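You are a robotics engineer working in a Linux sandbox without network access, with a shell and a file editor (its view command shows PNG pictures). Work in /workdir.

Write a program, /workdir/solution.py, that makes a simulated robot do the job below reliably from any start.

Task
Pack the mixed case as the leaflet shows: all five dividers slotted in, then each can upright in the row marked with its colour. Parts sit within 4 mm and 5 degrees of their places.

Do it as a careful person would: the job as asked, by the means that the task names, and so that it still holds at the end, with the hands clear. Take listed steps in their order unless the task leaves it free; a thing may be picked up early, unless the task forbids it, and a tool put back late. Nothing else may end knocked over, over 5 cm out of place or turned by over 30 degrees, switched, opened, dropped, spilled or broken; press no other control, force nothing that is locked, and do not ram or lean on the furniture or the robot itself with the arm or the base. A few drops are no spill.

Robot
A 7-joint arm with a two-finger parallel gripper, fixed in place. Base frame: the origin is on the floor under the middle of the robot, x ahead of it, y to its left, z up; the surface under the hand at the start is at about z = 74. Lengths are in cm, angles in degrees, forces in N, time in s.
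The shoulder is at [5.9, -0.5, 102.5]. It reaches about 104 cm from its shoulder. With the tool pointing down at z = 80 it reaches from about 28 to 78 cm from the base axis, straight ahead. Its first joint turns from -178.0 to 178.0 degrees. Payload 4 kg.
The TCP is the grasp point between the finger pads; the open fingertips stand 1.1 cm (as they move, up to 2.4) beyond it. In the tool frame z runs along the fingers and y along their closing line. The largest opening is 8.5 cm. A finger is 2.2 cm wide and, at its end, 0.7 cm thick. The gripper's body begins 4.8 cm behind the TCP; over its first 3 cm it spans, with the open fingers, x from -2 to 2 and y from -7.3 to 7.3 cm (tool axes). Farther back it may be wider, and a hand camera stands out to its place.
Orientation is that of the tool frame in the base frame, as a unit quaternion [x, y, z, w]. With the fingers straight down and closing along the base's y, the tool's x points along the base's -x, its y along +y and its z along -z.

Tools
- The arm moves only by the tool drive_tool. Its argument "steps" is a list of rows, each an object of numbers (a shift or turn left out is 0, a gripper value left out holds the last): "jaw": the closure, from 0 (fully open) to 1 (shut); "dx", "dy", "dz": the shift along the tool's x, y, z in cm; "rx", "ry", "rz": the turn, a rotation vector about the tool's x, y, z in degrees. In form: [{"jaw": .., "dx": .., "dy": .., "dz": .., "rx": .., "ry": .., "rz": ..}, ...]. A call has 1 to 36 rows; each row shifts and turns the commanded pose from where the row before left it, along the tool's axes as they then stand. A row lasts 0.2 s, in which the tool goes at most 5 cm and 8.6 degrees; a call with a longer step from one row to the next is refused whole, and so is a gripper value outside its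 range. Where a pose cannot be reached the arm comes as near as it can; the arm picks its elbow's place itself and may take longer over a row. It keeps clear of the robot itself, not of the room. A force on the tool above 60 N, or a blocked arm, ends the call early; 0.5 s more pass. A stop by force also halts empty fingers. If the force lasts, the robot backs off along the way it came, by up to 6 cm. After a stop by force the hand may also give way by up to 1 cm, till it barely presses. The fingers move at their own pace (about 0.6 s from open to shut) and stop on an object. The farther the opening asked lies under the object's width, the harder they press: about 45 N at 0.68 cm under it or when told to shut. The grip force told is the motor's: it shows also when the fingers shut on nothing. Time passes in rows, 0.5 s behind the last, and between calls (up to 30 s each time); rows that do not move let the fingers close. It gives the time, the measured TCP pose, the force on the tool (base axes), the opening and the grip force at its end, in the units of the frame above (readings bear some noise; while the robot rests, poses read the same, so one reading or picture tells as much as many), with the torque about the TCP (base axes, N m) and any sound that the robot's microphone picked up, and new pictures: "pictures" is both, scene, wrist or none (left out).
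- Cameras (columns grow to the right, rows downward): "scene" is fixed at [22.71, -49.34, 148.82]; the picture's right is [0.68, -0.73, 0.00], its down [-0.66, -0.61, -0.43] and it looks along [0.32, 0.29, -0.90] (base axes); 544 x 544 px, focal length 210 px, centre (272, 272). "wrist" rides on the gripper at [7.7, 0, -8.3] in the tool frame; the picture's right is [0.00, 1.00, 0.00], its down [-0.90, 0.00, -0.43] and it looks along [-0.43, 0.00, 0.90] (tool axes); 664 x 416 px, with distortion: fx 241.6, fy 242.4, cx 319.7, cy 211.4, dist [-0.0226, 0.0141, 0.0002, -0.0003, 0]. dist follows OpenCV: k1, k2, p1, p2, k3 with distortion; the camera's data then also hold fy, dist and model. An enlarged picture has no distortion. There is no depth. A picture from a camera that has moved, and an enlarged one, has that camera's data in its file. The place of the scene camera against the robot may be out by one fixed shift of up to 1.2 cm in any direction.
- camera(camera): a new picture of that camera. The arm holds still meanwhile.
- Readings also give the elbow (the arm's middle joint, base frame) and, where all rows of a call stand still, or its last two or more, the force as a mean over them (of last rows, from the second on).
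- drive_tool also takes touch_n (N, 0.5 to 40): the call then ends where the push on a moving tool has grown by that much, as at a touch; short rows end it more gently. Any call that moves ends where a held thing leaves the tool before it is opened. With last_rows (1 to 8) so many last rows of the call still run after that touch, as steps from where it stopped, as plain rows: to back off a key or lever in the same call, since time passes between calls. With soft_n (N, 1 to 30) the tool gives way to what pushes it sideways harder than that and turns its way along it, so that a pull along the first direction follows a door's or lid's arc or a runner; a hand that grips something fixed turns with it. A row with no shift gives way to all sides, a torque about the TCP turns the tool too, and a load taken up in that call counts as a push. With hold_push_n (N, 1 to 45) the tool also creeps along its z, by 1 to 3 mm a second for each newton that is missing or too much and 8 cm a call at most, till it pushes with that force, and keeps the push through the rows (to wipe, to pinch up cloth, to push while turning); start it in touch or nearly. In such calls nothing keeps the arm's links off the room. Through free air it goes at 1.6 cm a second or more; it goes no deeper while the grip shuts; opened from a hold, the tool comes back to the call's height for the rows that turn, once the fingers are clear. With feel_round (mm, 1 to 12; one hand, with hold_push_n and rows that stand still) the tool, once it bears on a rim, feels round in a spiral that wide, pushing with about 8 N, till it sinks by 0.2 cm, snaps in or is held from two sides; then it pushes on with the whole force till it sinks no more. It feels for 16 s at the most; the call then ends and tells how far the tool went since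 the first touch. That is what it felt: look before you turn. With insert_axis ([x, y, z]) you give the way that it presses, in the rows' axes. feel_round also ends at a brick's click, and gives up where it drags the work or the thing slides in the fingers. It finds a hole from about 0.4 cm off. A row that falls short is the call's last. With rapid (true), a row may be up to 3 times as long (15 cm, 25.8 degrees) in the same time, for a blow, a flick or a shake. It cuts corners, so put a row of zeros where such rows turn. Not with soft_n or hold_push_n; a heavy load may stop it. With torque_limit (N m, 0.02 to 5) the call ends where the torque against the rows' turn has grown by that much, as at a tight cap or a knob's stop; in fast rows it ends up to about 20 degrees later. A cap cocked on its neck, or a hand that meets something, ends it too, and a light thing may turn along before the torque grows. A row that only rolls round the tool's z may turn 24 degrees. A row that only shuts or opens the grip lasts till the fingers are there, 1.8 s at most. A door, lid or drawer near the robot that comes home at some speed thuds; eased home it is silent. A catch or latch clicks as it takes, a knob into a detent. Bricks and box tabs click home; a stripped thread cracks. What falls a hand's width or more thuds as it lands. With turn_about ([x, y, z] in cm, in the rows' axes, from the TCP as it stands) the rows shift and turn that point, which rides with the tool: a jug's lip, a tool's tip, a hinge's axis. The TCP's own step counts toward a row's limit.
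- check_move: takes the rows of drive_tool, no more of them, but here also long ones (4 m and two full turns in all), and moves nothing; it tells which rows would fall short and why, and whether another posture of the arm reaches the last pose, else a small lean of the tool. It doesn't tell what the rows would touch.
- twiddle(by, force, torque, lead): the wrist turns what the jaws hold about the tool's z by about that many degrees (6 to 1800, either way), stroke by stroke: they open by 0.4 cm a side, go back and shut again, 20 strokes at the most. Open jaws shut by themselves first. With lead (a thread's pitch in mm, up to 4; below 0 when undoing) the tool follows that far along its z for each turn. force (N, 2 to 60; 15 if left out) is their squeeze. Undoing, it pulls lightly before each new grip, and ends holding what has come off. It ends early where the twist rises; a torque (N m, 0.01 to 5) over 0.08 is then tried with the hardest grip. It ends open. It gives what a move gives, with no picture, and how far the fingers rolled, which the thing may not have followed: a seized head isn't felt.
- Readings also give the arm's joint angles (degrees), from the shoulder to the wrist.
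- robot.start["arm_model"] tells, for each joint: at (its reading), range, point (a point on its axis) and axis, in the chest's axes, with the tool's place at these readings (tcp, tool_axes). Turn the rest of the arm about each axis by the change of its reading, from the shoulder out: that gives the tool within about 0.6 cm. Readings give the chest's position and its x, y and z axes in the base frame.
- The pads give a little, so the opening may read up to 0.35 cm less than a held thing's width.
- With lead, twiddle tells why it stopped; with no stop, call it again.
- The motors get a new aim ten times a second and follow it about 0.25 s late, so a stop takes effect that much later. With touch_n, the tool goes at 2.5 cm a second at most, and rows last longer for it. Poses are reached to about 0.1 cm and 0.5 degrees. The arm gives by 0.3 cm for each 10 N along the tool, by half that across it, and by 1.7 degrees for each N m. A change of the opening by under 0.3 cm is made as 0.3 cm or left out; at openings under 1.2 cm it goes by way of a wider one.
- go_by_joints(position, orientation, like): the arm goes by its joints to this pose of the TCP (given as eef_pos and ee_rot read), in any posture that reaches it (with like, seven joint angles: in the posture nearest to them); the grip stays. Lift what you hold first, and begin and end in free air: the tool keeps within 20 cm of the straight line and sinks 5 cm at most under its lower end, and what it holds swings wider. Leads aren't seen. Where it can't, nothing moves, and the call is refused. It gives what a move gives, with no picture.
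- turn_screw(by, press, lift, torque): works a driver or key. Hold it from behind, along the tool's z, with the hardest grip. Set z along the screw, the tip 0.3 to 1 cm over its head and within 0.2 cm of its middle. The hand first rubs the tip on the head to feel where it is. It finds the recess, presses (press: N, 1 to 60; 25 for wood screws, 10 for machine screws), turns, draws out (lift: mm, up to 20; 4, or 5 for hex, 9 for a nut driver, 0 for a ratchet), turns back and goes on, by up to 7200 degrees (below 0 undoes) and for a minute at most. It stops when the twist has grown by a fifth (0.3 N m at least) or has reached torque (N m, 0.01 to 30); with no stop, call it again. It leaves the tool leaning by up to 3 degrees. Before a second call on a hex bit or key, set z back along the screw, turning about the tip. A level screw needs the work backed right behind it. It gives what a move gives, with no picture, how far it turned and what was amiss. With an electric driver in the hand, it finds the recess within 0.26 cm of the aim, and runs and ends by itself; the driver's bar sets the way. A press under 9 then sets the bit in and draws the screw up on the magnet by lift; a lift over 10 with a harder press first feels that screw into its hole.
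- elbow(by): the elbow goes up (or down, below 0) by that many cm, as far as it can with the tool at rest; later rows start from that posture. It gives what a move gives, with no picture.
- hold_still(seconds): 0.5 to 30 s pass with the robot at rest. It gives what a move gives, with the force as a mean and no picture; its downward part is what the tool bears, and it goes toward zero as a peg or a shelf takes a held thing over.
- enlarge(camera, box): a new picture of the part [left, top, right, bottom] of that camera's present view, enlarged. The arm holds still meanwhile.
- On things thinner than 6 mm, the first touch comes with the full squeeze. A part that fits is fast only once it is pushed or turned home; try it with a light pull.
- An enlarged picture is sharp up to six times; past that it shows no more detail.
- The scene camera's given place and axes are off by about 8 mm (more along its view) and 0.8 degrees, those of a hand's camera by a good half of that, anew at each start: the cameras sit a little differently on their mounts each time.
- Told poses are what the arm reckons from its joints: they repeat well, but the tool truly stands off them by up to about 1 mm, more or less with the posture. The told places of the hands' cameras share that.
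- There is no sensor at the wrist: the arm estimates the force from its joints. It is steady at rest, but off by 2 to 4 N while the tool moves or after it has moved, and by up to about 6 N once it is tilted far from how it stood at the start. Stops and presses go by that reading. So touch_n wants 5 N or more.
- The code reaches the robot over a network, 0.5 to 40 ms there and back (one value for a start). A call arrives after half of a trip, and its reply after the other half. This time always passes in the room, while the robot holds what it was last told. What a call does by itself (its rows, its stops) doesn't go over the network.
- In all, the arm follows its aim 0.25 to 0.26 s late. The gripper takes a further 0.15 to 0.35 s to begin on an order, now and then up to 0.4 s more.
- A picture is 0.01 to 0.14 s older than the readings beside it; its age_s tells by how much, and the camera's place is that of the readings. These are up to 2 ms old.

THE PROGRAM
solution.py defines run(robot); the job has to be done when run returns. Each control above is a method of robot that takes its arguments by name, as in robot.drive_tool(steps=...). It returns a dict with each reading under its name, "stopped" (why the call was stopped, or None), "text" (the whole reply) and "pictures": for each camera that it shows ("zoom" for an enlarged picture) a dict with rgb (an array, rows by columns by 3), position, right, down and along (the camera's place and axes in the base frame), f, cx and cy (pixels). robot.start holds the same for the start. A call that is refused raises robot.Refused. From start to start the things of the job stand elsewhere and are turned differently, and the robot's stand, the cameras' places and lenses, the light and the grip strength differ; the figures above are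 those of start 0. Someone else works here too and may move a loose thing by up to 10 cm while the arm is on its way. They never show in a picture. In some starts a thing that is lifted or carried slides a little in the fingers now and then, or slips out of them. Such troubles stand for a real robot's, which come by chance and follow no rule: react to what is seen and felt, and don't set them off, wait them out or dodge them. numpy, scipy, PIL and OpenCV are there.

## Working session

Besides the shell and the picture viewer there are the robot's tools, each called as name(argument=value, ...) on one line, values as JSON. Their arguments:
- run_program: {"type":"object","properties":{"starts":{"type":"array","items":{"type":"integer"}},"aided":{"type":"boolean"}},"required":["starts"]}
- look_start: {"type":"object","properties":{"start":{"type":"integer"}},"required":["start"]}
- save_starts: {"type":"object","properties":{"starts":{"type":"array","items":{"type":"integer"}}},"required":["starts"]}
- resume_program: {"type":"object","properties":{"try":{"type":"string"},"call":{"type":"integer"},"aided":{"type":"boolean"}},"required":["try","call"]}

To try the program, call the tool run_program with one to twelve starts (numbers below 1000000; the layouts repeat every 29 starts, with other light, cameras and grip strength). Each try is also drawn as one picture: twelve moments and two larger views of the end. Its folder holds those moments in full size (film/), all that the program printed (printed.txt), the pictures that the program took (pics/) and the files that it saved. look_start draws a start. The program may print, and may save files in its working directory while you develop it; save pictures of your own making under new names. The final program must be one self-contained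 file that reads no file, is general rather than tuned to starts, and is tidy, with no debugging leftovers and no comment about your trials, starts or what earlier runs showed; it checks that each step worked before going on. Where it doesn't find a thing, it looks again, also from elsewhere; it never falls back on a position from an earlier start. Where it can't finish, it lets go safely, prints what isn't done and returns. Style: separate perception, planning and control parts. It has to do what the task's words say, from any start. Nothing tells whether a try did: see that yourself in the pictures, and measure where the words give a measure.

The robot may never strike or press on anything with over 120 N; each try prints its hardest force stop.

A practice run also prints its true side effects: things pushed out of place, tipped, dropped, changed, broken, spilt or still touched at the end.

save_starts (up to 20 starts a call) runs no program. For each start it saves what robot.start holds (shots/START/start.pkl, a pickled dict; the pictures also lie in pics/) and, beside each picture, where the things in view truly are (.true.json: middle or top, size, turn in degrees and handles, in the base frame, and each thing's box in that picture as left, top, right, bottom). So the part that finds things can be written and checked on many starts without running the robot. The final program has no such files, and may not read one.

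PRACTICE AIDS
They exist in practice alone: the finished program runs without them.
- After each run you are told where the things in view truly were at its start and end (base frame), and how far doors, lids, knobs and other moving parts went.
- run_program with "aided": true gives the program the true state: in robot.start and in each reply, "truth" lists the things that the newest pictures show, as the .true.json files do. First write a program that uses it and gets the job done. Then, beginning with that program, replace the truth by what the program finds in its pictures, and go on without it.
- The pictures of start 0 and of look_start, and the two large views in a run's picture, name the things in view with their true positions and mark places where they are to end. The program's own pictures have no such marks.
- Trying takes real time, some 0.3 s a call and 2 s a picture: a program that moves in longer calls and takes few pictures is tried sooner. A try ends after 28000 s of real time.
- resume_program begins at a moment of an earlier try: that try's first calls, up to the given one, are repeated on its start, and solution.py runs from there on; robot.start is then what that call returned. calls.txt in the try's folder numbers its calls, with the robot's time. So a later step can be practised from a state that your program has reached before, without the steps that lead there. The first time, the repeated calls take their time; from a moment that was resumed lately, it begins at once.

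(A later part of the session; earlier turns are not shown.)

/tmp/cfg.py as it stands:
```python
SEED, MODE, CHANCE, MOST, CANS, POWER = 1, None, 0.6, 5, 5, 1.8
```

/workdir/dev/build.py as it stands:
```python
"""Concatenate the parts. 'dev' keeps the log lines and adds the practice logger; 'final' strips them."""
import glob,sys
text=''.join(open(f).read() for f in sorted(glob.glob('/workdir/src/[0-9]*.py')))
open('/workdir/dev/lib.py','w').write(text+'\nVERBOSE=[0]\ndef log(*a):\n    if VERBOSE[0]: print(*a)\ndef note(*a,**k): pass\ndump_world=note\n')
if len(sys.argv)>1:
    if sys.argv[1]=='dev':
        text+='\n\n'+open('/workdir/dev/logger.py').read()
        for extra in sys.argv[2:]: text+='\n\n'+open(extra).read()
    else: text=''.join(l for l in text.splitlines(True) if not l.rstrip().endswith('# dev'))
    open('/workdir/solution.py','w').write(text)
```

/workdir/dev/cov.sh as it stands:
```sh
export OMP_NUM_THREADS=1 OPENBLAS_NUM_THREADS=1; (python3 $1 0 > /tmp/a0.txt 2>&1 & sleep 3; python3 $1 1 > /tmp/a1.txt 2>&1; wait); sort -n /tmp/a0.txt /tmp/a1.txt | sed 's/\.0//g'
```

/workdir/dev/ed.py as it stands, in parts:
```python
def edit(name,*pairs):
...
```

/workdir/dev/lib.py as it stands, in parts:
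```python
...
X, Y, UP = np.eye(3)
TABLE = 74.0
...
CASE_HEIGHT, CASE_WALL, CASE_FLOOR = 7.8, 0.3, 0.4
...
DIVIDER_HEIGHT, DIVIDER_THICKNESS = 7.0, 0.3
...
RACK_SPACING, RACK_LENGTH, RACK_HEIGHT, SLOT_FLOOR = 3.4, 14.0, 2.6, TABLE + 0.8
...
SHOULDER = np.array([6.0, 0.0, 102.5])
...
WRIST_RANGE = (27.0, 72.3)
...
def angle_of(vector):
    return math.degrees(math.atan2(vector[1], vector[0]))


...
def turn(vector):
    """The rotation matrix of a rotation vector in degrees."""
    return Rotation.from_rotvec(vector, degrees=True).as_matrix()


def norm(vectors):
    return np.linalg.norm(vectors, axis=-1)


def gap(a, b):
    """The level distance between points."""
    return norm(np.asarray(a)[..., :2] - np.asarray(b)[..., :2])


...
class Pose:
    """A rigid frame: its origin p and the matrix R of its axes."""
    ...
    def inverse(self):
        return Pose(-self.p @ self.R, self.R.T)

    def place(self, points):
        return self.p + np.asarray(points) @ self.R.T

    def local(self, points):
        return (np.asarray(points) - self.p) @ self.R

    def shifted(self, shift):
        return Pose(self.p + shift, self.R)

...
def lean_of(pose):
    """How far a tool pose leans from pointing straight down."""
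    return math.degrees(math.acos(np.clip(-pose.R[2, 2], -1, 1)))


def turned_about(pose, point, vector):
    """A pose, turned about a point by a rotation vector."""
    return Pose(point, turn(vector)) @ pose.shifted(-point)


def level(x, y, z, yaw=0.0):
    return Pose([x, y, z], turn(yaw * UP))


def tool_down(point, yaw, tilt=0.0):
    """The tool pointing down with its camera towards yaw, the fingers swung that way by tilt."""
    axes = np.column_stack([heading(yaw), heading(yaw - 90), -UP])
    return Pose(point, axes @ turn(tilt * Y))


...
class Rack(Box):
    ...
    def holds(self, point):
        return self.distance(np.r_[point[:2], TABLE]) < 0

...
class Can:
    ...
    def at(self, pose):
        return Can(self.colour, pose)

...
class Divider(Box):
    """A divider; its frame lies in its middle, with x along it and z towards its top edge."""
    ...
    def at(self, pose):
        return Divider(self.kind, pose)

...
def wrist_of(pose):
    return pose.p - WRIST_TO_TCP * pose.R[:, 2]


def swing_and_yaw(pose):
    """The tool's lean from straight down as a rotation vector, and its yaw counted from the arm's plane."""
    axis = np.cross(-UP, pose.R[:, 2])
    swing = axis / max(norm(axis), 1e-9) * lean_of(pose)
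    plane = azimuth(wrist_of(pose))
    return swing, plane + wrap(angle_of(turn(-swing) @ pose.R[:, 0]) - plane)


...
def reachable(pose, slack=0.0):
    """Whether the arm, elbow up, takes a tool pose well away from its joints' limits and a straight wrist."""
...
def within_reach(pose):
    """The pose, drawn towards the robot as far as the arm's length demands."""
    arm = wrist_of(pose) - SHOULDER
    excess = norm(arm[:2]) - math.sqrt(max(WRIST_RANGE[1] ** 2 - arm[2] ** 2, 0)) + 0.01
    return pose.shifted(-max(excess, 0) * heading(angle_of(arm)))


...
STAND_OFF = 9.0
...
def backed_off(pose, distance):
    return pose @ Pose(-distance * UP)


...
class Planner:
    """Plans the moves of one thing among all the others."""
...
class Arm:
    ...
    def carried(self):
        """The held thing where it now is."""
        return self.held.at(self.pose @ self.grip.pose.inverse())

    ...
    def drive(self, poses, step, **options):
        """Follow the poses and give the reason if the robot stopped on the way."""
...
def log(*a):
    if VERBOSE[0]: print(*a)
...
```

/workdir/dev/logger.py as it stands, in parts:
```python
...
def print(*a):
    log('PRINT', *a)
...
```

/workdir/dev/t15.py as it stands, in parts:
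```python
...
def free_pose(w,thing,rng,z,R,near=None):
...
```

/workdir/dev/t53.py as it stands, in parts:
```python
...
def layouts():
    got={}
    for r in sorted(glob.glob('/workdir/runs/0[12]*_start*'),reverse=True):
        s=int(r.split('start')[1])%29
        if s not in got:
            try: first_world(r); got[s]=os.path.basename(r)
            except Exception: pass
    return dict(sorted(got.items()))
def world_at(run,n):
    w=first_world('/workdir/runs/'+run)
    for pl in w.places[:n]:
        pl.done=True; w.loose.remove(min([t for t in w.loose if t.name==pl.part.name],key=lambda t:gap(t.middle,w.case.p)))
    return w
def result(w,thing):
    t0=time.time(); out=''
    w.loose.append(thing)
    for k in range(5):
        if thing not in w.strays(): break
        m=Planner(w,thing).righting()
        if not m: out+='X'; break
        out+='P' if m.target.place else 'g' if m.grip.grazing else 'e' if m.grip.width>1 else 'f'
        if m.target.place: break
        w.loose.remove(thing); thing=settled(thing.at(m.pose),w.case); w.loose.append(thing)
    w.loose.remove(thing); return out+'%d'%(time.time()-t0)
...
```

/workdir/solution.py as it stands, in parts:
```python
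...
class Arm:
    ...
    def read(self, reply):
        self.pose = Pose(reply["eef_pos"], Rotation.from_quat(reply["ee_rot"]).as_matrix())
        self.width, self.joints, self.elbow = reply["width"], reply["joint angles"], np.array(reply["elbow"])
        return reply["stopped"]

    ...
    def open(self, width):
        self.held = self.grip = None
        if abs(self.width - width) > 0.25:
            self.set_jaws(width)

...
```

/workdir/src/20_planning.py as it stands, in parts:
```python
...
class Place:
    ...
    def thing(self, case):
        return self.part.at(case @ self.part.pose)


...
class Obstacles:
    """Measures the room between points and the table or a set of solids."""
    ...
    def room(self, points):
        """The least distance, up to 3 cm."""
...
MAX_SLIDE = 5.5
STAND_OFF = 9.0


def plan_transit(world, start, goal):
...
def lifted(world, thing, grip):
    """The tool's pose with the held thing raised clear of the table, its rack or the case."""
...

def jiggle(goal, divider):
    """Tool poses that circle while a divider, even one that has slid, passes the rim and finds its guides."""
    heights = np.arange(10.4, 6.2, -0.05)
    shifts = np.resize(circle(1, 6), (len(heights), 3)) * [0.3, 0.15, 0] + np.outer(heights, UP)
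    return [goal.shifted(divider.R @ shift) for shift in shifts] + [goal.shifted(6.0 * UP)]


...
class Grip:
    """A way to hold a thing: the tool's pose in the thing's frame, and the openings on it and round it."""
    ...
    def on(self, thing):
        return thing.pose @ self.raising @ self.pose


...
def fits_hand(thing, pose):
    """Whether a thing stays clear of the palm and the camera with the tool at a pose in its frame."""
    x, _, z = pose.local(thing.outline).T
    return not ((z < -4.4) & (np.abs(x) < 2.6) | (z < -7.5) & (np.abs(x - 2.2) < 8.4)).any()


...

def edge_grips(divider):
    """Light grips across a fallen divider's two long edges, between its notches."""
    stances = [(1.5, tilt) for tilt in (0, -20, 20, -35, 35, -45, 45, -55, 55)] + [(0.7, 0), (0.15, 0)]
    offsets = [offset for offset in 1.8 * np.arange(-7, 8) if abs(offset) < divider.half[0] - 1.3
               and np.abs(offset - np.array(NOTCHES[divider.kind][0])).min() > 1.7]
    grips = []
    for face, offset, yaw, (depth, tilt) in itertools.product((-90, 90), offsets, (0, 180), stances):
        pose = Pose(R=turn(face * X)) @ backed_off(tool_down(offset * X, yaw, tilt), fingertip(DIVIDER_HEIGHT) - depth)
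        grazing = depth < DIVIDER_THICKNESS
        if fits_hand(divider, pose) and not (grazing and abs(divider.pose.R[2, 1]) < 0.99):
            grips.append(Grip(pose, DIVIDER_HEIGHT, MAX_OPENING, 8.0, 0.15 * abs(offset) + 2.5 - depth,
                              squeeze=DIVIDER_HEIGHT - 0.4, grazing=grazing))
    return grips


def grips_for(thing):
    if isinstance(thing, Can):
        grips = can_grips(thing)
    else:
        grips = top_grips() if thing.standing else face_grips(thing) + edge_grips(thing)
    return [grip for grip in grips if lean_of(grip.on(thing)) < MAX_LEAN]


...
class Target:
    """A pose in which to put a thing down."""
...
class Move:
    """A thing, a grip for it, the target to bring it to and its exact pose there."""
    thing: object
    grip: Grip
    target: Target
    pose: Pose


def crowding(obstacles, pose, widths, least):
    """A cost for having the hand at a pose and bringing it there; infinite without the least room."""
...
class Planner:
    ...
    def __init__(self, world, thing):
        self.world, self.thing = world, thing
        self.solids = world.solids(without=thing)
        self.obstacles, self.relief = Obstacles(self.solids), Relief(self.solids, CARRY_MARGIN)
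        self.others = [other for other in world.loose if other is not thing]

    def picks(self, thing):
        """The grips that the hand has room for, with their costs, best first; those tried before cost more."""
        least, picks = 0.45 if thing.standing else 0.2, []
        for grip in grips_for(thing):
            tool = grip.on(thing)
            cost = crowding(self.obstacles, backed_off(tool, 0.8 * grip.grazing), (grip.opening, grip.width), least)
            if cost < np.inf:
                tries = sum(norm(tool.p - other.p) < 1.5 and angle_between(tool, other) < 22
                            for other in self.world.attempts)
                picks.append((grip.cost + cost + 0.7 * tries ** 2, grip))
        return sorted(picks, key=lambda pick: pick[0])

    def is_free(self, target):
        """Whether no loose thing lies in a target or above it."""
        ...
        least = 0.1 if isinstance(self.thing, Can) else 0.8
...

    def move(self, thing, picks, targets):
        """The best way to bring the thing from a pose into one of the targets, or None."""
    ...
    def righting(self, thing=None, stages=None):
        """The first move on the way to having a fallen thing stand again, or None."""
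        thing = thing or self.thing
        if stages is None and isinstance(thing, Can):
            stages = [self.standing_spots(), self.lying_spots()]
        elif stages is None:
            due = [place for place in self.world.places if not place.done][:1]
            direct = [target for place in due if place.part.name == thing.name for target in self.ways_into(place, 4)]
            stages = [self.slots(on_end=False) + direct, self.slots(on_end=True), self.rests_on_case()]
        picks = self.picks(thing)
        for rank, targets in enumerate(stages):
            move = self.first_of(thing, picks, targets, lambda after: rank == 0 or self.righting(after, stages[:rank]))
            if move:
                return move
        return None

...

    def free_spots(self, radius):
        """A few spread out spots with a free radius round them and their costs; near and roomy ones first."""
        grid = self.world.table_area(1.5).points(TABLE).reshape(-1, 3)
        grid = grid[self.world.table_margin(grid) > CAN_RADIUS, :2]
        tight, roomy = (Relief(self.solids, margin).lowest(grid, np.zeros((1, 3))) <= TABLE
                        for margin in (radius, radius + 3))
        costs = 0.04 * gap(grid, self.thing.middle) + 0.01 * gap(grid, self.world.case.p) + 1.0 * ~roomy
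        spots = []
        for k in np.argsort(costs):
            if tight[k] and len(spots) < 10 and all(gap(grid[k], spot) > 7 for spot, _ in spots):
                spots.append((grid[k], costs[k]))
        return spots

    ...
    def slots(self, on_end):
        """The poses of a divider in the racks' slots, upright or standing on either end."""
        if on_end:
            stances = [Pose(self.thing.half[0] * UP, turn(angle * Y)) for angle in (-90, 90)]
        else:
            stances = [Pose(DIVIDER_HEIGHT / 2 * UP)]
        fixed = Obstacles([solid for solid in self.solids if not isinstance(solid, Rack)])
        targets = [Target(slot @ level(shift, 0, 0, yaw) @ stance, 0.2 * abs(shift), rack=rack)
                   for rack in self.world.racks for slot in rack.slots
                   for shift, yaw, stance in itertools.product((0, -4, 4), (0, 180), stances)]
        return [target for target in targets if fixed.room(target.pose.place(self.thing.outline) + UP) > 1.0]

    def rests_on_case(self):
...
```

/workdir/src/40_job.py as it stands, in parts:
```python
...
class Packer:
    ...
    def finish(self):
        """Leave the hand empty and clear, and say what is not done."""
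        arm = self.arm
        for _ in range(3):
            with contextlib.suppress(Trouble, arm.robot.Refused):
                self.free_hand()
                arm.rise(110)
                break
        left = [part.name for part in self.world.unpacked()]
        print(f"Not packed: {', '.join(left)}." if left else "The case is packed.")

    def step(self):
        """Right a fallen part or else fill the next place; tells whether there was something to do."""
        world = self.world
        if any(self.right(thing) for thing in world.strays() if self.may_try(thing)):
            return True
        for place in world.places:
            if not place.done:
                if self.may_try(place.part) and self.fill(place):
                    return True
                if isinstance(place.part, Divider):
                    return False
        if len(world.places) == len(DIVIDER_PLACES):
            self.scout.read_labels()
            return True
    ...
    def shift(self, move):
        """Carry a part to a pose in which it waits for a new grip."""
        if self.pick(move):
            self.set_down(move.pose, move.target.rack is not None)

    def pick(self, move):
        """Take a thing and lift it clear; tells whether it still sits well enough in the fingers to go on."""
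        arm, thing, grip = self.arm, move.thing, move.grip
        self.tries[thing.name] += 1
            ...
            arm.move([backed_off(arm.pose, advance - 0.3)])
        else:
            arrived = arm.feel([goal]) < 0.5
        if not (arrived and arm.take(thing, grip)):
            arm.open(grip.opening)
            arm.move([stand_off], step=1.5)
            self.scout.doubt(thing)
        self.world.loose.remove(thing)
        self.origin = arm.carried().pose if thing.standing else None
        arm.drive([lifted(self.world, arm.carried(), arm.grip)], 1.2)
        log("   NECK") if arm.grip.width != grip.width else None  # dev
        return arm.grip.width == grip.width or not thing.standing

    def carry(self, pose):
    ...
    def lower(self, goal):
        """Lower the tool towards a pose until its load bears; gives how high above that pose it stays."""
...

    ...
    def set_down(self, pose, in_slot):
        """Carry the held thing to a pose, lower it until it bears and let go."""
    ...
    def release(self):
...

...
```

```bash
cd /workdir/dev; cp src_v4/20_planning.py ../src/20_planning.py; cat > /tmp/e.py <<'EOF'
from ed import edit
edit('20_planning.py',
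('''def jiggle(goal, divider):
''','''def tipping(divider, grip):
    """Pairs of poses, of a divider and of the tool, that tip it down in its slot from standing on end.

    The divider is given as it is to stand afterwards. Midway its corner bears on the slot's floor
    and it swivels between the pads, so that the tool never has to lean far.
    """
    end, (length, _, height) = np.sign(grip.pose.p[0]), divider.half
    corner, pad = -np.array([end * length, 0, height]), grip.pose.place(PAD_MIDDLE)
    keys = [(90, length - 4, 0.3, 0), (60, length - 4, 0.3, 0), (55, length - 4, 0, 10), (30, length - 4, 0, 60),
            (27, length - 4, 0.3, 60), (0, 0, 0.3, 60)]
    pairs = []
    for angle, shift, lift, swivel in np.vstack([np.linspace(a, b, 6) for a, b in zip(keys, keys[1:])]):
        pose = divider.pose @ turned_about(Pose(), corner, -end * angle * Y).shifted([end * shift, 0, lift])
        pairs.append((pose, pose @ turned_about(grip.pose, pad, -end * swivel * Y)))
    return pairs


def jiggle(goal, divider):
'''),
('''STAND_OFF = 9.0
''','''STAND_OFF = 9.0
PAD_MIDDLE = 0.75 * UP
'''),
('''    target: Target
    pose: Pose

''','''    target: Target
    pose: Pose
    tips: bool = False  # whether it is tipped into that pose rather than carried

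'''),
('''        picks = self.picks(thing)
        for rank, targets in enumerate(stages):
''','''        picks = self.picks(thing)
        if isinstance(thing, Divider) and (move := self.tipping_down(thing, picks)):
            return move
        for rank, targets in enumerate(stages):
'''),
('''    def free_spots(self, radius):
''','''    def tipping_down(self, divider, picks):
        """The move that lays a divider down if it stands on end in a rack, or None."""
        end = divider.pose.R[2, 0]
        foot = divider.pose.place(-end * divider.half[0] * X)
        fixed, best = Obstacles([solid for solid in self.solids if not isinstance(solid, Rack)]), (np.inf, None)
        for target in filter(self.is_free, self.slots(on_end=False)) if abs(end) > 0.97 else []:
            if abs(target.pose.local(foot)[1]) > 1.2 or target.pose.R[:, 1] @ divider.pose.R[:, 1] < 0.9 or target.cost:
                continue
            for cost, grip in picks if target.rack.holds(foot) else []:
                along, _, across = grip.pose.place(PAD_MIDDLE) * end
                if grip.opening < 3 and 1.5 < divider.half[0] - along < 5 and abs(across) < 2 and cost < best[0]:
                    pairs = tipping(divider.at(target.pose), grip)[::3]
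                    if all(fits_hand(divider, pose.inverse() @ tool) and fixed.room(pose.place(divider.outline) + UP) > 0.8
                           for pose, tool in pairs):
                        cost += max(crowding(self.obstacles, tool, (grip.release,), 0.3) + 0.03 * lean_of(tool)
                                    for _, tool in pairs)
                        best = min(best, (cost, Move(divider, grip, target, target.pose, True)), key=lambda pair: pair[0])
        return best[1]

    def free_spots(self, radius):
'''))
edit('40_job.py',
('''        if self.pick(move):
            self.set_down(move.pose, move.target.rack is not None)

    def pick(self, move):
        """Take a thing and lift it clear; tells whether it still sits well enough in the fingers to go on."""
''','''        arm = self.arm
        if move.tips:
            self.grasp(move)
            arm.move([tool for _, tool in tipping(move.thing.at(move.pose), arm.grip)], step=1.0)
            self.lower(arm.pose)
            self.release()
            self.world.loose.append(move.thing.at(move.pose))
        elif self.pick(move):
            self.set_down(move.pose, move.target.rack is not None)

    def pick(self, move):
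        """Take a thing and lift it clear; tells whether it still sits well enough in the fingers to go on."""
        arm = self.arm
        self.grasp(move)
        self.origin = arm.carried().pose if move.thing.standing else None
        arm.drive([lifted(self.world, arm.carried(), arm.grip)], 1.2)
        log("   NECK") if arm.grip.width != move.grip.width else None  # dev
        return arm.grip.width == move.grip.width or not move.thing.standing

    def grasp(self, move):
        """Bring the fingers round a thing and shut them on it."""
'''),
('''        self.origin = arm.carried().pose if thing.standing else None
        arm.drive([lifted(self.world, arm.carried(), arm.grip)], 1.2)
        log("   NECK") if arm.grip.width != grip.width else None  # dev
        return arm.grip.width == grip.width or not thing.standing
''',''))
EOF
PYTHONPATH=. python3 /tmp/e.py; sed -i "s/out+='P' if m.target.place else/out+='T' if m.tips else/; /if m.target.place: break/d" t53.py; sh cov.sh t53.py
```

```text
0 -72 [([43, 10], -18, 2), ([46, -35], 45, 3)] X6 X11 ef1 ef2
1 16 [([49, 14], -32, 2), ([45, -26], 32, 3)] eT1 eT1 eT1 eT1
2 -75 [([57, 11], -7, 2), ([45, -37], 42, 3)] eeT5 eeT4 eeT3 eeT3
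3 15 [([50, 13], -16, 2), ([42, -31], 42, 3)] eT1 eT1 eT1 ef2
4 81 [([45, 28], -31, 2), ([46, -21], 28, 3)] eT0 eT0 eT1 eT1
5 1 [([55, 20], -24, 2), ([53, -19], 23, 3)] eT1 eT1 eT1 ef1
6 -89 [([46, 19], -24, 2), ([50, -28], 31, 3)] X6 X9 eT0 eT0
7 -83 [([44, 21], -40, 2), ([45, -26], 33, 3)] eT1 eT1 eT1 eT1
8 -80 [([50, 20], -24, 2), ([50, -27], 21, 3)] X6 X10 eT1 eT1
9 -85 [([47, 15], -19, 2), ([49, -33], 23, 3)] X6 X9 eeT2 eeT2
10 -85 [([48, 19], -26, 2), ([42, -26], 31, 3)] X5 X9 eT1 eT1
11 0 [([57, 17], -20, 2), ([50, -26], 6, 3)] eT1 eT1 eT1 eT1
12 -86 [([51, 20], -24, 2), ([52, -26], 31, 3)] X6 X9 eT1 eT1
13 14 [([54, 10], -17, 2), ([52, -36], 36, 3)] eT1 eT1 ef1 eT1
14 -71 [([45, 6], -12, 2), ([41, -40], 51, 3)] eeT3 eeT9 eT1 ef2
15 18 [([43, 6], -6, 2), ([45, -34], 35, 3)] X19 X21 eT1 eT1
16 -65 [([38, 10], -17, 2), ([45, -36], 45, 3)] X4 X7 ef1 ef2
17 -83 [([40, 15], -24, 2), ([38, -32], 47, 3)] X6 X10 eT1 eT1
18 -88 [([52, 19], -23, 2), ([48, -26], 28, 3)] X4 X6 eT0 eT1
19 -82 [([41, 15], -24, 2), ([44, -30], 42, 3)] X2 X4 eeT2 eeT2
```

```bash
cd /workdir/dev; cat > /tmp/e.py <<'EOF'
from ed import edit
edit('20_planning.py',
(('def tipping(divider, grip):','def jiggle(goal, divider):'),'''def tipping(divider, rack, grip, swivel):
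    """Pairs of poses, of a divider and of the tool, that tip it down in its slot from standing on end.

    The divider is given as it is to stand afterwards. Midway its corner bears on the slot's floor
    and it swivels between the pads, so that the tool never has to lean far.
    """
    end, (length, _, height) = np.sign(grip.pose.p[0]), divider.half
    corner, pad = -np.array([end * length, 0, height]), grip.pose.place(PAD_MIDDLE)
    start = length + end * divider.pose.local(rack.pose.p)[0] - 4
    keys = [(90, start, 0.3, 0), (60, start, 0.3, 0), (55, start, 0, 10), (30, start, 0, swivel),
            (27, start, 0.3, swivel), (0, 0, 0.3, swivel)]
    pairs = []
    for angle, shift, lift, slip in np.vstack([np.linspace(a, b, 6) for a, b in zip(keys, keys[1:])]):
        pose = divider.pose @ turned_about(Pose(), corner, -end * angle * Y).shifted([end * shift, 0, lift])
        pairs.append((pose, pose @ turned_about(grip.pose, pad, -end * slip * Y)))
    return pairs


'''),
('''    tips: bool = False  # whether it is tipped into that pose rather than carried
''','''    swivel: float = 0.0  # for a divider that is tipped rather than carried: how far it turns between the pads
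'''),
(('    def tipping_down(self, divider, picks):','    def free_spots(self, radius):'),'''    def tipping_down(self, divider, picks):
        """The move that tips a divider down if it stands on end in a rack, or None."""
        end, best = divider.pose.R[2, 0], (np.inf, None)
        if abs(end) < 0.97:
            return None
        foot = divider.pose.place(-end * divider.half[0] * X)
        targets = [target for target in self.slots(on_end=False)
                   if target.rack.holds(foot) and abs(target.pose.local(foot)[1]) < RACK_SPACING / 2
                   and target.pose.R[:, 1] @ divider.pose.R[:, 1] > 0.9 and self.is_free(target)]
        for (cost, grip), target, swivel in itertools.product(picks, targets, (60, 80, 100)):
            along, _, across = grip.pose.place(PAD_MIDDLE) * end
            cost += target.cost + 0.02 * swivel
            if cost < best[0] and grip.opening < 3 and 1.5 < divider.half[0] - along < 5 and abs(across) < 2:
                for pose, tool in tipping(divider.at(target.pose), target.rack, grip, swivel)[::-3]:
                    if not fits_hand(divider, pose.inverse() @ tool) or self.in_the_way(pose):
                        cost = np.inf
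                    if cost < best[0]:
                        cost += (crowding(self.obstacles, tool, (grip.release,), 0.3) + 0.05 * lean_of(tool)) / 6
                best = (cost, Move(divider, grip, target, target.pose, swivel)) if cost < best[0] else best
        return best[1]

'''),
('''        fixed = Obstacles([solid for solid in self.solids if not isinstance(solid, Rack)])
        targets = [Target(slot''','''        targets = [Target(slot'''),
('''        return [target for target in targets if fixed.room(target.pose.place(self.thing.outline) + UP) > 1.0]
''','''        return [target for target in targets if not self.in_the_way(target.pose)]

    def in_the_way(self, pose):
        """Whether anything but a rack would crowd the thing in a pose."""
        return self.beside_racks.room(pose.place(self.thing.outline) + UP) < 1.0
'''),
('''        self.others = [other for other in world.loose if other is not thing]
''','''        self.beside_racks = Obstacles([solid for solid in self.solids if not isinstance(solid, Rack)])
        self.others = [other for other in world.loose if other is not thing]
'''))
edit('40_job.py',
('''        if move.tips:
            self.grasp(move)
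            arm.move([tool for _, tool in tipping(move.thing.at(move.pose), arm.grip)], step=1.0)
''','''        if move.swivel:
            self.grasp(move)
            path = tipping(move.thing.at(move.pose), move.target.rack, arm.grip, move.swivel)
            arm.move([tool for _, tool in path], step=1.0)
'''))
EOF
PYTHONPATH=. python3 /tmp/e.py; sed -i "s/out+='T' if m.tips else/out+='T%d(%d)'%(m.swivel,lean_of(m.grip.on(m.thing))) if m.swivel else/" t53.py; sh cov.sh t53.py
```

```text
0 -72 [([43, 10], -18, 2), ([46, -35], 45, 3)] eT80(15)1 eT100(0)1 eT60(30)1 eT60(30)1
1 16 [([49, 14], -32, 2), ([45, -26], 32, 3)] ef2 eT60(30)1 eT60(14)1 eT60(14)1
2 -75 [([57, 11], -7, 2), ([45, -37], 42, 3)] X6 eT80(0)1 eeT60(15)3 eeT60(15)3
3 15 [([50, 13], -16, 2), ([42, -31], 42, 3)] eeT80(14)22 eT60(30)1 eT80(14)2 ef3
4 81 [([45, 28], -31, 2), ([46, -21], 28, 3)] eT80(15)2 eT60(0)1 eT60(14)1 eT60(30)1
5 1 [([55, 20], -24, 2), ([53, -19], 23, 3)] eT60(0)4 eT60(30)1 eT60(30)2 ef2
6 -89 [([46, 19], -24, 2), ([50, -28], 31, 3)] eT80(14)2 eT80(14)1 ef2 eT60(30)1
7 -83 [([44, 21], -40, 2), ([45, -26], 33, 3)] eT80(14)1 eT60(14)2 eT60(14)1 eT60(14)1
8 -80 [([50, 20], -24, 2), ([50, -27], 21, 3)] X8 eT60(0)1 eT60(0)1 eT60(0)1
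9 -85 [([47, 15], -19, 2), ([49, -33], 23, 3)] eT80(14)1 eT80(14)1 eeT80(14)3 eeT80(14)3
10 -85 [([48, 19], -26, 2), ([42, -26], 31, 3)] eT80(15)1 eT100(0)1 eT80(15)1 eT80(15)1
11 0 [([57, 17], -20, 2), ([50, -26], 6, 3)] X32 eT60(30)1 eT60(14)1 eT60(14)1
12 -86 [([51, 20], -24, 2), ([52, -26], 31, 3)] X8 eT100(0)1 eT80(14)1 eT80(14)1
13 14 [([54, 10], -17, 2), ([52, -36], 36, 3)] X30 eT60(30)1 ef2 eT60(30)1
14 -71 [([45, 6], -12, 2), ([41, -40], 51, 3)] eT80(15)1 eT80(15)1 eT80(15)2 ef3
15 18 [([43, 6], -6, 2), ([45, -34], 35, 3)] eT80(14)3 eeT80(14)20 eT60(15)1 eT60(15)1
16 -65 [([38, 10], -17, 2), ([45, -36], 45, 3)] eeT80(14)3 eeT80(14)7 eT80(14)1 eT80(14)1
17 -83 [([40, 15], -24, 2), ([38, -32], 47, 3)] eT80(14)1 eT80(14)1 eT60(15)2 eT60(30)2
18 -88 [([52, 19], -23, 2), ([48, -26], 28, 3)] X6 eT60(0)1 eT80(0)1 eT80(0)1
19 -82 [([41, 15], -24, 2), ([44, -30], 42, 3)] eT80(14)1 eT80(14)1 eeT60(30)3 eeT60(30)3
```

```bash
cd /workdir/dev; cat > t55.py <<'EOF'
from t53 import *
import collections
def why(ob,pose,widths,least):
    for nm,p in (('at',pose),('up',pose.shifted(3*UP)),('off',within_reach(backed_off(pose,STAND_OFF)))):
        if not reachable(p):
            arm=wrist_of(p)-SHOULDER; L=norm(arm)
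            if not WRIST_RANGE[0]<=L<=WRIST_RANGE[1] or norm(arm[:2])<18: return nm+' range %s'%('near' if L<50 else 'far')
            sw,yw=swing_and_yaw(p)
            if abs(yw-angle_of(arm))>=140-0.3*norm(sw): return nm+' yaw'
            return nm+' bend'
    return 'room' if crowding(ob,pose,widths,least)==np.inf else 'ok'
L=layouts()
for s in (12,13):
    w=world_at(L[s],0); old=min([t for t in w.loose if t.name=='long divider'],key=lambda t:gap(t.middle,w.case.p)); w.loose.remove(old)
    P=Planner(w,old)
    for tg in list(filter(P.is_free,P.slots(True)))[:4]:
        a=old.at(tg.pose); pk=P.picks(a); m=P.tipping_down(a,pk)
        print(s,tg.pose.p.round(),tg.pose.R[:,2].round(1),len(pk),m and (m.swivel,round(lean_of(m.grip.on(a)))))
        if not m:
            end=a.pose.R[2,0]; C=collections.Counter()
            T=[t for t in P.slots(False) if P.is_free(t) and t.rack is tg.rack and t.pose.R[:,1]@a.pose.R[:,1]>0.9]
            for (c,g),t,sw in itertools.product(pk,T,(60,80,100)):
                along,_,across=g.pose.place(PAD_MIDDLE)*end
                if g.opening<3 and 1.5<a.half[0]-along<5 and abs(across)<2:
                    r=[(k,'fit' if not fits_hand(a,p.inverse()@tl) else 'way' if P.in_the_way(p) else why(P.obstacles,tl,(2.0,),0.3)) for k,(p,tl) in list(enumerate(tipping(a.at(t.pose),t.rack,g,sw)))[::-3]]
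                    C[(round(lean_of(g.on(a))*np.sign(g.on(a).R[0,2])),sw,str([x for x in r if x[1]!='ok'][:1]))]+=1
            print('   ',sorted(C.items()))
EOF
python3 t55.py | cut -c1-900
```

```text
12 [51. 18. 89.] [-1. -0.  0.] 79 None
    [((-15, 60, "[(29, 'fit')]"), 3), ((-15, 80, "[(29, 'at range far')]"), 1), ((-15, 80, "[(29, 'off bend')]"), 2), ((-15, 100, "[(29, 'room')]"), 3), ((0, 60, "[(29, 'at range far')]"), 7), ((0, 60, "[(29, 'fit')]"), 9), ((0, 60, "[(29, 'off bend')]"), 1), ((0, 60, "[(29, 'up range far')]"), 1), ((0, 80, "[(29, 'fit')]"), 3), ((0, 80, "[(29, 'room')]"), 15), ((0, 100, "[(29, 'fit')]"), 3), ((0, 100, "[(29, 'room')]"), 15), ((15, 60, "[(11, 'off bend')]"), 1), ((15, 60, "[(29, 'room')]"), 11), ((15, 80, "[(17, 'at bend')]"), 2), ((15, 80, "[(29, 'room')]"), 10), ((15, 100, "[(29, 'at bend')]"), 6), ((15, 100, "[(29, 'fit')]"), 6), ((30, 60, "[(29, 'room')]"), 6), ((30, 80, "[(29, 'at bend')]"), 3), ((30, 80, "[(29, 'room')]"), 3), ((30, 100, "[(29, 'fit')]"), 6), ((45, 60, "[(29, 'room')]"), 6), ((45, 80, "[(29, 'at bend')]"), 3), ((45, 80, "[(29, 'fit')]"), 3), ((45, 100, "[(29, 'fit'
12 [51. 18. 89.] [1. 0. 0.] 79 None
    [((-15, 60, "[(29, 'at bend')]"), 3), ((-15, 80, "[(29, 'room')]"), 3), ((-15, 100, "[(29, 'fit')]"), 3), ((0, 60, "[(29, 'at range near')]"), 6), ((0, 60, "[(29, 'fit')]"), 9), ((0, 60, "[(29, 'up bend')]"), 3), ((0, 80, "[(29, 'at bend')]"), 15), ((0, 80, "[(29, 'fit')]"), 3), ((0, 100, "[(29, 'fit')]"), 3), ((0, 100, "[(29, 'room')]"), 15), ((15, 60, "[(29, 'at range near')]"), 6), ((15, 60, "[(29, 'fit')]"), 6), ((15, 80, "[(29, 'at bend')]"), 7), ((15, 80, "[(29, 'at range near')]"), 2), ((15, 80, "[(29, 'fit')]"), 3), ((15, 100, "[(29, 'at bend')]"), 3), ((15, 100, "[(29, 'fit')]"), 3), ((15, 100, "[(29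, 'room')]"), 6), ((30, 60, "[(29, 'at range near')]"), 6), ((30, 80, "[(29, 'at range near')]"), 6), ((30, 100, "[(29, 'at bend')]"), 6), ((45, 60, "[(29, 'at range near')]"), 6), ((45, 80, "[(29, 'at range near')]"), 6), ((45, 100, "[(29, 'at range near')]"), 3), ((45, 100, "[(
12 [51. 18. 89.] [1. 0. 0.] 79 None
    [((-15, 60, "[(29, 'at bend')]"), 3), ((-15, 80, "[(29, 'room')]"), 3), ((-15, 100, "[(29, 'fit')]"), 3), ((0, 60, "[(29, 'at range near')]"), 6), ((0, 60, "[(29, 'fit')]"), 9), ((0, 60, "[(29, 'up bend')]"), 3), ((0, 80, "[(29, 'at bend')]"), 15), ((0, 80, "[(29, 'fit')]"), 3), ((0, 100, "[(29, 'fit')]"), 3), ((0, 100, "[(29, 'room')]"), 15), ((15, 60, "[(29, 'at range near')]"), 6), ((15, 60, "[(29, 'fit')]"), 6), ((15, 80, "[(29, 'at bend')]"), 7), ((15, 80, "[(29, 'at range near')]"), 2), ((15, 80, "[(29, 'fit')]"), 3), ((15, 100, "[(29, 'at bend')]"), 3), ((15, 100, "[(29, 'fit')]"), 3), ((15, 100, "[(29, 'room')]"), 6), ((30, 60, "[(29, 'at range near')]"), 6), ((30, 80, "[(29, 'at range near')]"), 6), ((30, 100, "[(29, 'at bend')]"), 6), ((45, 60, "[(29, 'at range near')]"), 6), ((45, 80, "[(29, 'at range near')]"), 6), ((45, 100, "[(29, 'at range near')]"), 3), ((45, 100, "[(
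12 [51. 18. 89.] [-1. -0.  0.] 79 None
    [((-15, 60, "[(29, 'fit')]"), 3), ((-15, 80, "[(29, 'at range far')]"), 1), ((-15, 80, "[(29, 'off bend')]"), 2), ((-15, 100, "[(29, 'room')]"), 3), ((0, 60, "[(29, 'at range far')]"), 7), ((0, 60, "[(29, 'fit')]"), 9), ((0, 60, "[(29, 'off bend')]"), 1), ((0, 60, "[(29, 'up range far')]"), 1), ((0, 80, "[(29, 'fit')]"), 3), ((0, 80, "[(29, 'room')]"), 15), ((0, 100, "[(29, 'fit')]"), 3), ((0, 100, "[(29, 'room')]"), 15), ((15, 60, "[(11, 'off bend')]"), 1), ((15, 60, "[(29, 'room')]"), 11), ((15, 80, "[(17, 'at bend')]"), 2), ((15, 80, "[(29, 'room')]"), 10), ((15, 100, "[(29, 'at bend')]"), 6), ((15, 100, "[(29, 'fit')]"), 6), ((30, 60, "[(29, 'room')]"), 6), ((30, 80, "[(29, 'at bend')]"), 3), ((30, 80, "[(29, 'room')]"), 3), ((30, 100, "[(29, 'fit')]"), 6), ((45, 60, "[(29, 'room')]"), 6), ((45, 80, "[(29, 'at bend')]"), 3), ((45, 80, "[(29, 'fit')]"), 3), ((45, 100, "[(29, 'fit'
13 [53.  8. 89.] [ 1.  -0.1  0. ] 82 None
    [((-15, 60, "[(29, 'at bend')]"), 3), ((-15, 80, "[(29, 'room')]"), 3), ((-15, 100, "[(29, 'fit')]"), 3), ((0, 60, "[(29, 'at range near')]"), 8), ((0, 60, "[(29, 'fit')]"), 9), ((0, 60, "[(29, 'up bend')]"), 1), ((0, 80, "[(29, 'at bend')]"), 15), ((0, 80, "[(29, 'fit')]"), 3), ((0, 100, "[(29, 'fit')]"), 3), ((0, 100, "[(29, 'room')]"), 15), ((15, 60, "[(29, 'at range near')]"), 6), ((15, 60, "[(29, 'fit')]"), 6), ((15, 80, "[(29, 'at bend')]"), 4), ((15, 80, "[(29, 'at range near')]"), 5), ((15, 80, "[(29, 'fit')]"), 3), ((15, 100, "[(29, 'at bend')]"), 6), ((15, 100, "[(29, 'fit')]"), 3), ((15, 100, "[(29, 'room')]"), 3), ((30, 60, "[(29, 'at range near')]"), 6), ((30, 80, "[(29, 'at range near')]"), 6), ((30, 100, "[(29, 'at bend')]"), 4), ((30, 100, "[(29, 'at range near')]"), 2)]
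13 [53.  8. 89.] [-1.   0.1  0. ] 82 None
    [((-15, 60, "[(29, 'fit')]"), 3), ((-15, 80, "[(29, 'at range far')]"), 1), ((-15, 80, "[(29, 'off bend')]"), 2), ((-15, 100, "[(29, 'room')]"), 3), ((0, 60, "[(29, 'at range far')]"), 8), ((0, 60, "[(29, 'fit')]"), 9), ((0, 60, "[(29, 'off bend')]"), 1), ((0, 80, "[(14, 'off bend')]"), 1), ((0, 80, "[(29, 'fit')]"), 3), ((0, 80, "[(29, 'room')]"), 14), ((0, 100, "[(29, 'fit')]"), 3), ((0, 100, "[(29, 'room')]"), 15), ((15, 60, "[(11, 'off bend')]"), 3), ((15, 60, "[(29, 'room')]"), 9), ((15, 80, "[(20, 'at bend')]"), 3), ((15, 80, "[(29, 'room')]"), 9), ((15, 100, "[(29, 'at bend')]"), 6), ((15, 100, "[(29, 'fit')]"), 6), ((30, 60, "[(29, 'room')]"), 6), ((30, 80, "[(29, 'at bend')]"), 4), ((30, 80, "[(29, 'room')]"), 2), ((30, 100, "[(29, 'fit')]"), 6)]
13 [53.  8. 89.] [-1.   0.1  0. ] 82 None
    [((-15, 60, "[(29, 'fit')]"), 3), ((-15, 80, "[(29, 'at range far')]"), 1), ((-15, 80, "[(29, 'off bend')]"), 2), ((-15, 100, "[(29, 'room')]"), 3), ((0, 60, "[(29, 'at range far')]"), 8), ((0, 60, "[(29, 'fit')]"), 9), ((0, 60, "[(29, 'off bend')]"), 1), ((0, 80, "[(14, 'off bend')]"), 1), ((0, 80, "[(29, 'fit')]"), 3), ((0, 80, "[(29, 'room')]"), 14), ((0, 100, "[(29, 'fit')]"), 3), ((0, 100, "[(29, 'room')]"), 15), ((15, 60, "[(11, 'off bend')]"), 3), ((15, 60, "[(29, 'room')]"), 9), ((15, 80, "[(20, 'at bend')]"), 3), ((15, 80, "[(29, 'room')]"), 9), ((15, 100, "[(29, 'at bend')]"), 6), ((15, 100, "[(29, 'fit')]"), 6), ((30, 60, "[(29, 'room')]"), 6), ((30, 80, "[(29, 'at bend')]"), 4), ((30, 80, "[(29, 'room')]"), 2), ((30, 100, "[(29, 'fit')]"), 6)]
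13 [53.  8. 89.] [ 1.  -0.1  0. ] 82 None
    [((-15, 60, "[(29, 'at bend')]"), 3), ((-15, 80, "[(29, 'room')]"), 3), ((-15, 100, "[(29, 'fit')]"), 3), ((0, 60, "[(29, 'at range near')]"), 8), ((0, 60, "[(29, 'fit')]"), 9), ((0, 60, "[(29, 'up bend')]"), 1), ((0, 80, "[(29, 'at bend')]"), 15), ((0, 80, "[(29, 'fit')]"), 3), ((0, 100, "[(29, 'fit')]"), 3), ((0, 100, "[(29, 'room')]"), 15), ((15, 60, "[(29, 'at range near')]"), 6), ((15, 60, "[(29, 'fit')]"), 6), ((15, 80, "[(29, 'at bend')]"), 4), ((15, 80, "[(29, 'at range near')]"), 5), ((15, 80, "[(29, 'fit')]"), 3), ((15, 100, "[(29, 'at bend')]"), 6), ((15, 100, "[(29, 'fit')]"), 3), ((15, 100, "[(29, 'room')]"), 3), ((30, 60, "[(29, 'at range near')]"), 6), ((30, 80, "[(29, 'at range near')]"), 6), ((30, 100, "[(29, 'at bend')]"), 4), ((30, 100, "[(29, 'at range near')]"), 2)]
```

```bash
cd /workdir/dev; cat > /tmp/e.py <<'EOF'
from ed import edit
edit('20_planning.py',
(('    def tipping_down(self, divider, picks):','    def free_spots(self, radius):'),'''    def tipping_down(self, divider):
        """The move that tips a divider down if it stands on end in a rack, or None."""
        foot = divider.pose.place(-divider.pose.R[2, 0] * divider.half[0] * X)
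        targets = [target for target in self.slots(on_end=False)
                   if target.rack.holds(foot) and abs(target.pose.local(foot)[1]) < RACK_SPACING / 2
                   and target.pose.R[:, 1] @ divider.pose.R[:, 1] > 0.9 and self.is_free(target)]
        best = np.inf, None
        for (cost, grip), target, swivel in itertools.product(self.picks(divider, corner_grips), targets, (60, 80, 100)):
            cost += target.cost + 0.02 * swivel
            for pose, tool in tipping(divider.at(target.pose), target.rack, grip, swivel)[::-3]:
                if cost >= best[0] or not fits_hand(divider, pose.inverse() @ tool) or self.in_the_way(pose):
                    break
                cost += (crowding(self.obstacles, tool, (grip.release,), 0.3) + 0.05 * lean_of(tool)) / 6
            else:
                best = (cost, Move(divider, grip, target, target.pose, swivel)) if cost < best[0] else best
        return best[1]

'''),
('''        picks = self.picks(thing)
        if isinstance(thing, Divider) and (move := self.tipping_down(thing, picks)):
            return move
''','''        if isinstance(thing, Divider) and abs(thing.pose.R[2, 0]) > 0.97 and (move := self.tipping_down(thing)):
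            return move
        picks = self.picks(thing)
'''),
('''    def picks(self, thing):
''','''    def picks(self, thing, grips=grips_for):
'''),
('''        for grip in grips_for(thing):
''','''        for grip in grips(thing):
'''),
('''def edge_grips(divider):
''','''def corner_grips(divider):
    """Grips on the faces of a divider that stands on end, at the upper end of its top edge."""
    end = np.sign(divider.pose.R[2, 0])
    pad = [end * (divider.half[0] - 2.2), 0, DIVIDER_HEIGHT / 2 - 1.4]
    poses = [tool_down(pad, 90 - 90 * side, -end * side * tilt) @ Pose(-PAD_MIDDLE)
             for side in (-1, 1) for tilt in range(45, 121, 15)]
    return [Grip(pose, DIVIDER_THICKNESS, 3.0, 2.0, 0.0) for pose in poses if fits_hand(divider, pose)]


def edge_grips(divider):
'''))
EOF
PYTHONPATH=. python3 /tmp/e.py; sh cov.sh t53.py
```

```text
0 -72 [([43, 10], -18, 2), ([46, -35], 45, 3)] eT80(15)0 eT80(15)1 eT80(15)0 eT80(15)0
1 16 [([49, 14], -32, 2), ([45, -26], 32, 3)] eT60(30)1 eT60(30)1 eT60(14)0 eT60(14)0
2 -75 [([57, 11], -7, 2), ([45, -37], 42, 3)] eeT60(30)4 eeT60(30)4 eeT60(15)2 eeT60(30)2
3 15 [([50, 13], -16, 2), ([42, -31], 42, 3)] eT60(30)0 eT60(30)0 eT60(30)0 ef2
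4 81 [([45, 28], -31, 2), ([46, -21], 28, 3)] eT60(0)0 eT60(0)0 eT60(14)0 eT60(30)0
5 1 [([55, 20], -24, 2), ([53, -19], 23, 3)] eT60(30)1 eT60(30)1 eT60(30)1 ef1
6 -89 [([46, 19], -24, 2), ([50, -28], 31, 3)] eT100(0)0 eT100(0)0 eT60(30)0 eT60(30)0
7 -83 [([44, 21], -40, 2), ([45, -26], 33, 3)] eT60(0)0 eT60(14)0 eT60(14)0 eT60(14)0
8 -80 [([50, 20], -24, 2), ([50, -27], 21, 3)] eT100(0)0 eT60(0)0 eT60(0)0 eT60(0)0
9 -85 [([47, 15], -19, 2), ([49, -33], 23, 3)] eT100(0)0 eT100(0)0 eeT80(14)2 eeT80(14)2
10 -85 [([48, 19], -26, 2), ([42, -26], 31, 3)] eT100(0)0 eT100(15)0 eT60(0)0 eT60(0)0
11 0 [([57, 17], -20, 2), ([50, -26], 6, 3)] eT60(30)1 eT60(30)0 eT60(14)0 eT60(14)1
12 -86 [([51, 20], -24, 2), ([52, -26], 31, 3)] eT100(0)0 eT100(0)0 eT80(14)0 eT80(14)0
13 14 [([54, 10], -17, 2), ([52, -36], 36, 3)] eT60(30)0 eT60(30)0 ef1 eT60(30)0
14 -71 [([45, 6], -12, 2), ([41, -40], 51, 3)] eT80(15)0 eT80(15)0 eT60(30)0 ef2
15 18 [([43, 6], -6, 2), ([45, -34], 35, 3)] eT80(14)2 eeT80(14)16 eT60(15)0 eT60(15)0
16 -65 [([38, 10], -17, 2), ([45, -36], 45, 3)] eeT80(14)2 eeT80(14)5 eT80(30)0 eT80(30)0
17 -83 [([40, 15], -24, 2), ([38, -32], 47, 3)] eT80(14)0 eT80(14)0 eT60(30)1 eT80(15)1
18 -88 [([52, 19], -23, 2), ([48, -26], 28, 3)] eT100(15)0 eT60(0)0 eT80(0)0 eT80(0)0
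19 -82 [([41, 15], -24, 2), ([44, -30], 42, 3)] eT80(14)0 eT80(14)0 eeT80(14)1 eeT80(14)1
```

```bash
cd /workdir/dev; cat > t56.py <<'EOF'
"""Coverage: fallen dividers in typical poses."""
from t53 import *
part=int(sys.argv[1]); rng=np.random.default_rng(part)
for s,run in layouts().items():
    if s%2!=part: continue
    row=[]
    for kind,n in (('long',0),('long',1),('short',2),('short',4)):
        w=world_at(run,n); old=min([t for t in w.loose if t.name==kind+' divider'],key=lambda t:gap(t.middle,w.case.p)); w.loose.remove(old)
        t=free_pose(w,Divider(kind,Pose()),rng,TABLE+0.15,turn(rng.choice([-90,90])*X),(w.case.p+old.middle)/2)
        r=[re.sub(r'\(.*\)|\d','',result(w,t)) if t else '-']
        seat=w.places[n].thing(w.case)
        r.append(re.sub(r'\(.*\)|\d','',result(w,seat.at(seat.pose@Pose([0,1.2,0.1])))))   # upright beside its slot
        if kind=='long':
            lean=turned_about(seat.pose@Pose([0,-1.0,0.1]),seat.pose.place([0,-1,-3.5]),45*seat.pose.R[:,0]*(-1 if n==0 else 1)*-1)
            r.append(re.sub(r'\(.*\)|\d','',result(w,seat.at(lean))))
            flat=w.case@level(0,3.0 if n else 0,TABLE+CASE_FLOOR+0.15)@Pose(R=turn(90*X))
            r.append(re.sub(r'\(.*\)|\d','',result(w,seat.at(flat))))
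        row.append('/'.join(r))
    print(s,*row,flush=True)
EOF
sh cov.sh t56.py
```

```text
0 X/f/X/geT geT/f/X/X geT/f geT/f
1 geT/f/X/geT geT/f/X/X X/f geT/f
2 geT/f/X/geT X/f/X/X geT/f geT/f
3 X/f/X/geT geT/f/X/X X/f gef/f
4 gef/f/X/geT geT/f/X/X geT/f geT/f
5 X/f/X/geT X/f/X/X X/f geT/f
6 -/f/X/geT -/f/X/X X/f geT/f
7 geT/f/X/geT geT/f/X/X geT/f geT/f
8 geT/f/X/geT geT/f/X/X geT/f geT/f
9 X/f/X/geT geT/f/X/X geT/f geT/f
10 X/f/X/geT X/f/X/X geT/f X/f
11 geT/f/X/geT geT/f/X/X geT/f geT/f
12 geT/f/X/geT gef/f/X/X geT/f geT/f
13 geT/f/X/geT X/f/X/X X/f X/f
14 -/f/X/geT -/f/X/X -/f geT/f
15 X/f/X/geT X/f/X/X geT/f geT/f
16 geT/f/X/geT X/f/X/X geT/f geT/f
17 X/f/X/geT geT/f/X/X X/f geT/f
18 geT/f/X/geT geT/f/X/X geT/f X/f
19 geT/f/X/geT geT/f/X/X geT/f X/f
```

```bash
cd /workdir; echo "SEED, MODE, CHANCE, MOST, CANS, POWER = 2, 'div', 0.55, 3, 5, 3.0" > /tmp/cfg.py; python3 dev/build.py dev /tmp/cfg.py dev/hook_drop.py; python3 -c "import ast;ast.parse(open('solution.py').read())"; cat dev/rep.py; cat dev/lg.sh
```

```text
"""Summary of runs: troubles, seat heights, in-hand slides and perception errors against the truth."""
import sys,glob,json,re,numpy as np
from scipy.spatial.transform import Rotation
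for run in sorted(sum([glob.glob(f'/workdir/runs/{a}*') for a in sys.argv[1:]],[]),key=lambda r:(r.split('/')[-1][:3],int(r.split('start')[-1].split('_')[0]))):
    try: L=open(run+'/log.txt').read().splitlines(); D=json.load(open(run+'/data.json'))
    except Exception as e: print(run,e); continue
    print('==',run[14:],L[-1][:40])
    print('  seat',*[l.split()[-1] for l in L if ' SEAT' in l])
    out=[];ce=[]
    for i,d in enumerate(D):
        if d.get('note')=='high_case' and D[i-1].get('truth'):
            T=[t for t in D[i-1]['truth'] if t['name']=='can case']
            if T: ce.append(np.array(d['pose']['p'][:2])-T[0]['centre'][:2])
        if d.get('note')=='hover_case' and D[i-1].get('truth'):
            h=D[i-1]; p=np.array(h['eef_pos']); t=min([t for t in h['truth'] if 'case' not in t['name']],key=lambda t:np.linalg.norm(t['centre']-p))
            s=p[2]-t['centre'][2]-(2.94 if 'div' in t['name'] else 4.75); off=np.linalg.norm((p-t['centre'])[:2])
            if s>0.25 or t['tilt']>1 or off>0.35: out.append('%d:%s s%.1f o%.1f t%d'%(d['n'],t['name'][:5],s,off,t['tilt']))
    if ce: print('  case err mean',np.mean(ce,0).round(2),'sd',np.std(ce,0).round(2),'max',np.linalg.norm(ce,axis=1).max().round(2))
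    if out: print('  inhand',*out,sep=' | ')
    for l in L:
        if 'PRINT' in l or 'SOUND' in l or 'Error' in l: print('  ',l[:150])
#!/bin/bash
# lg.sh RUN [from to]: the log without the routine lines
awk -v a=${2:-0} -v b=${3:-99999} '$1+0>=a && $1+0<=b' /workdir/runs/$1/log.txt | grep -v "   at \|seated?\|   case \[\|^ *File\|^    \|case in place\|   lid \|measure \[" | sed 's/array//g; s/\(\.[0-9][0-9]\)[0-9]*/\1/g; s/  */ /g' | cut -c1-${W:-210}
```

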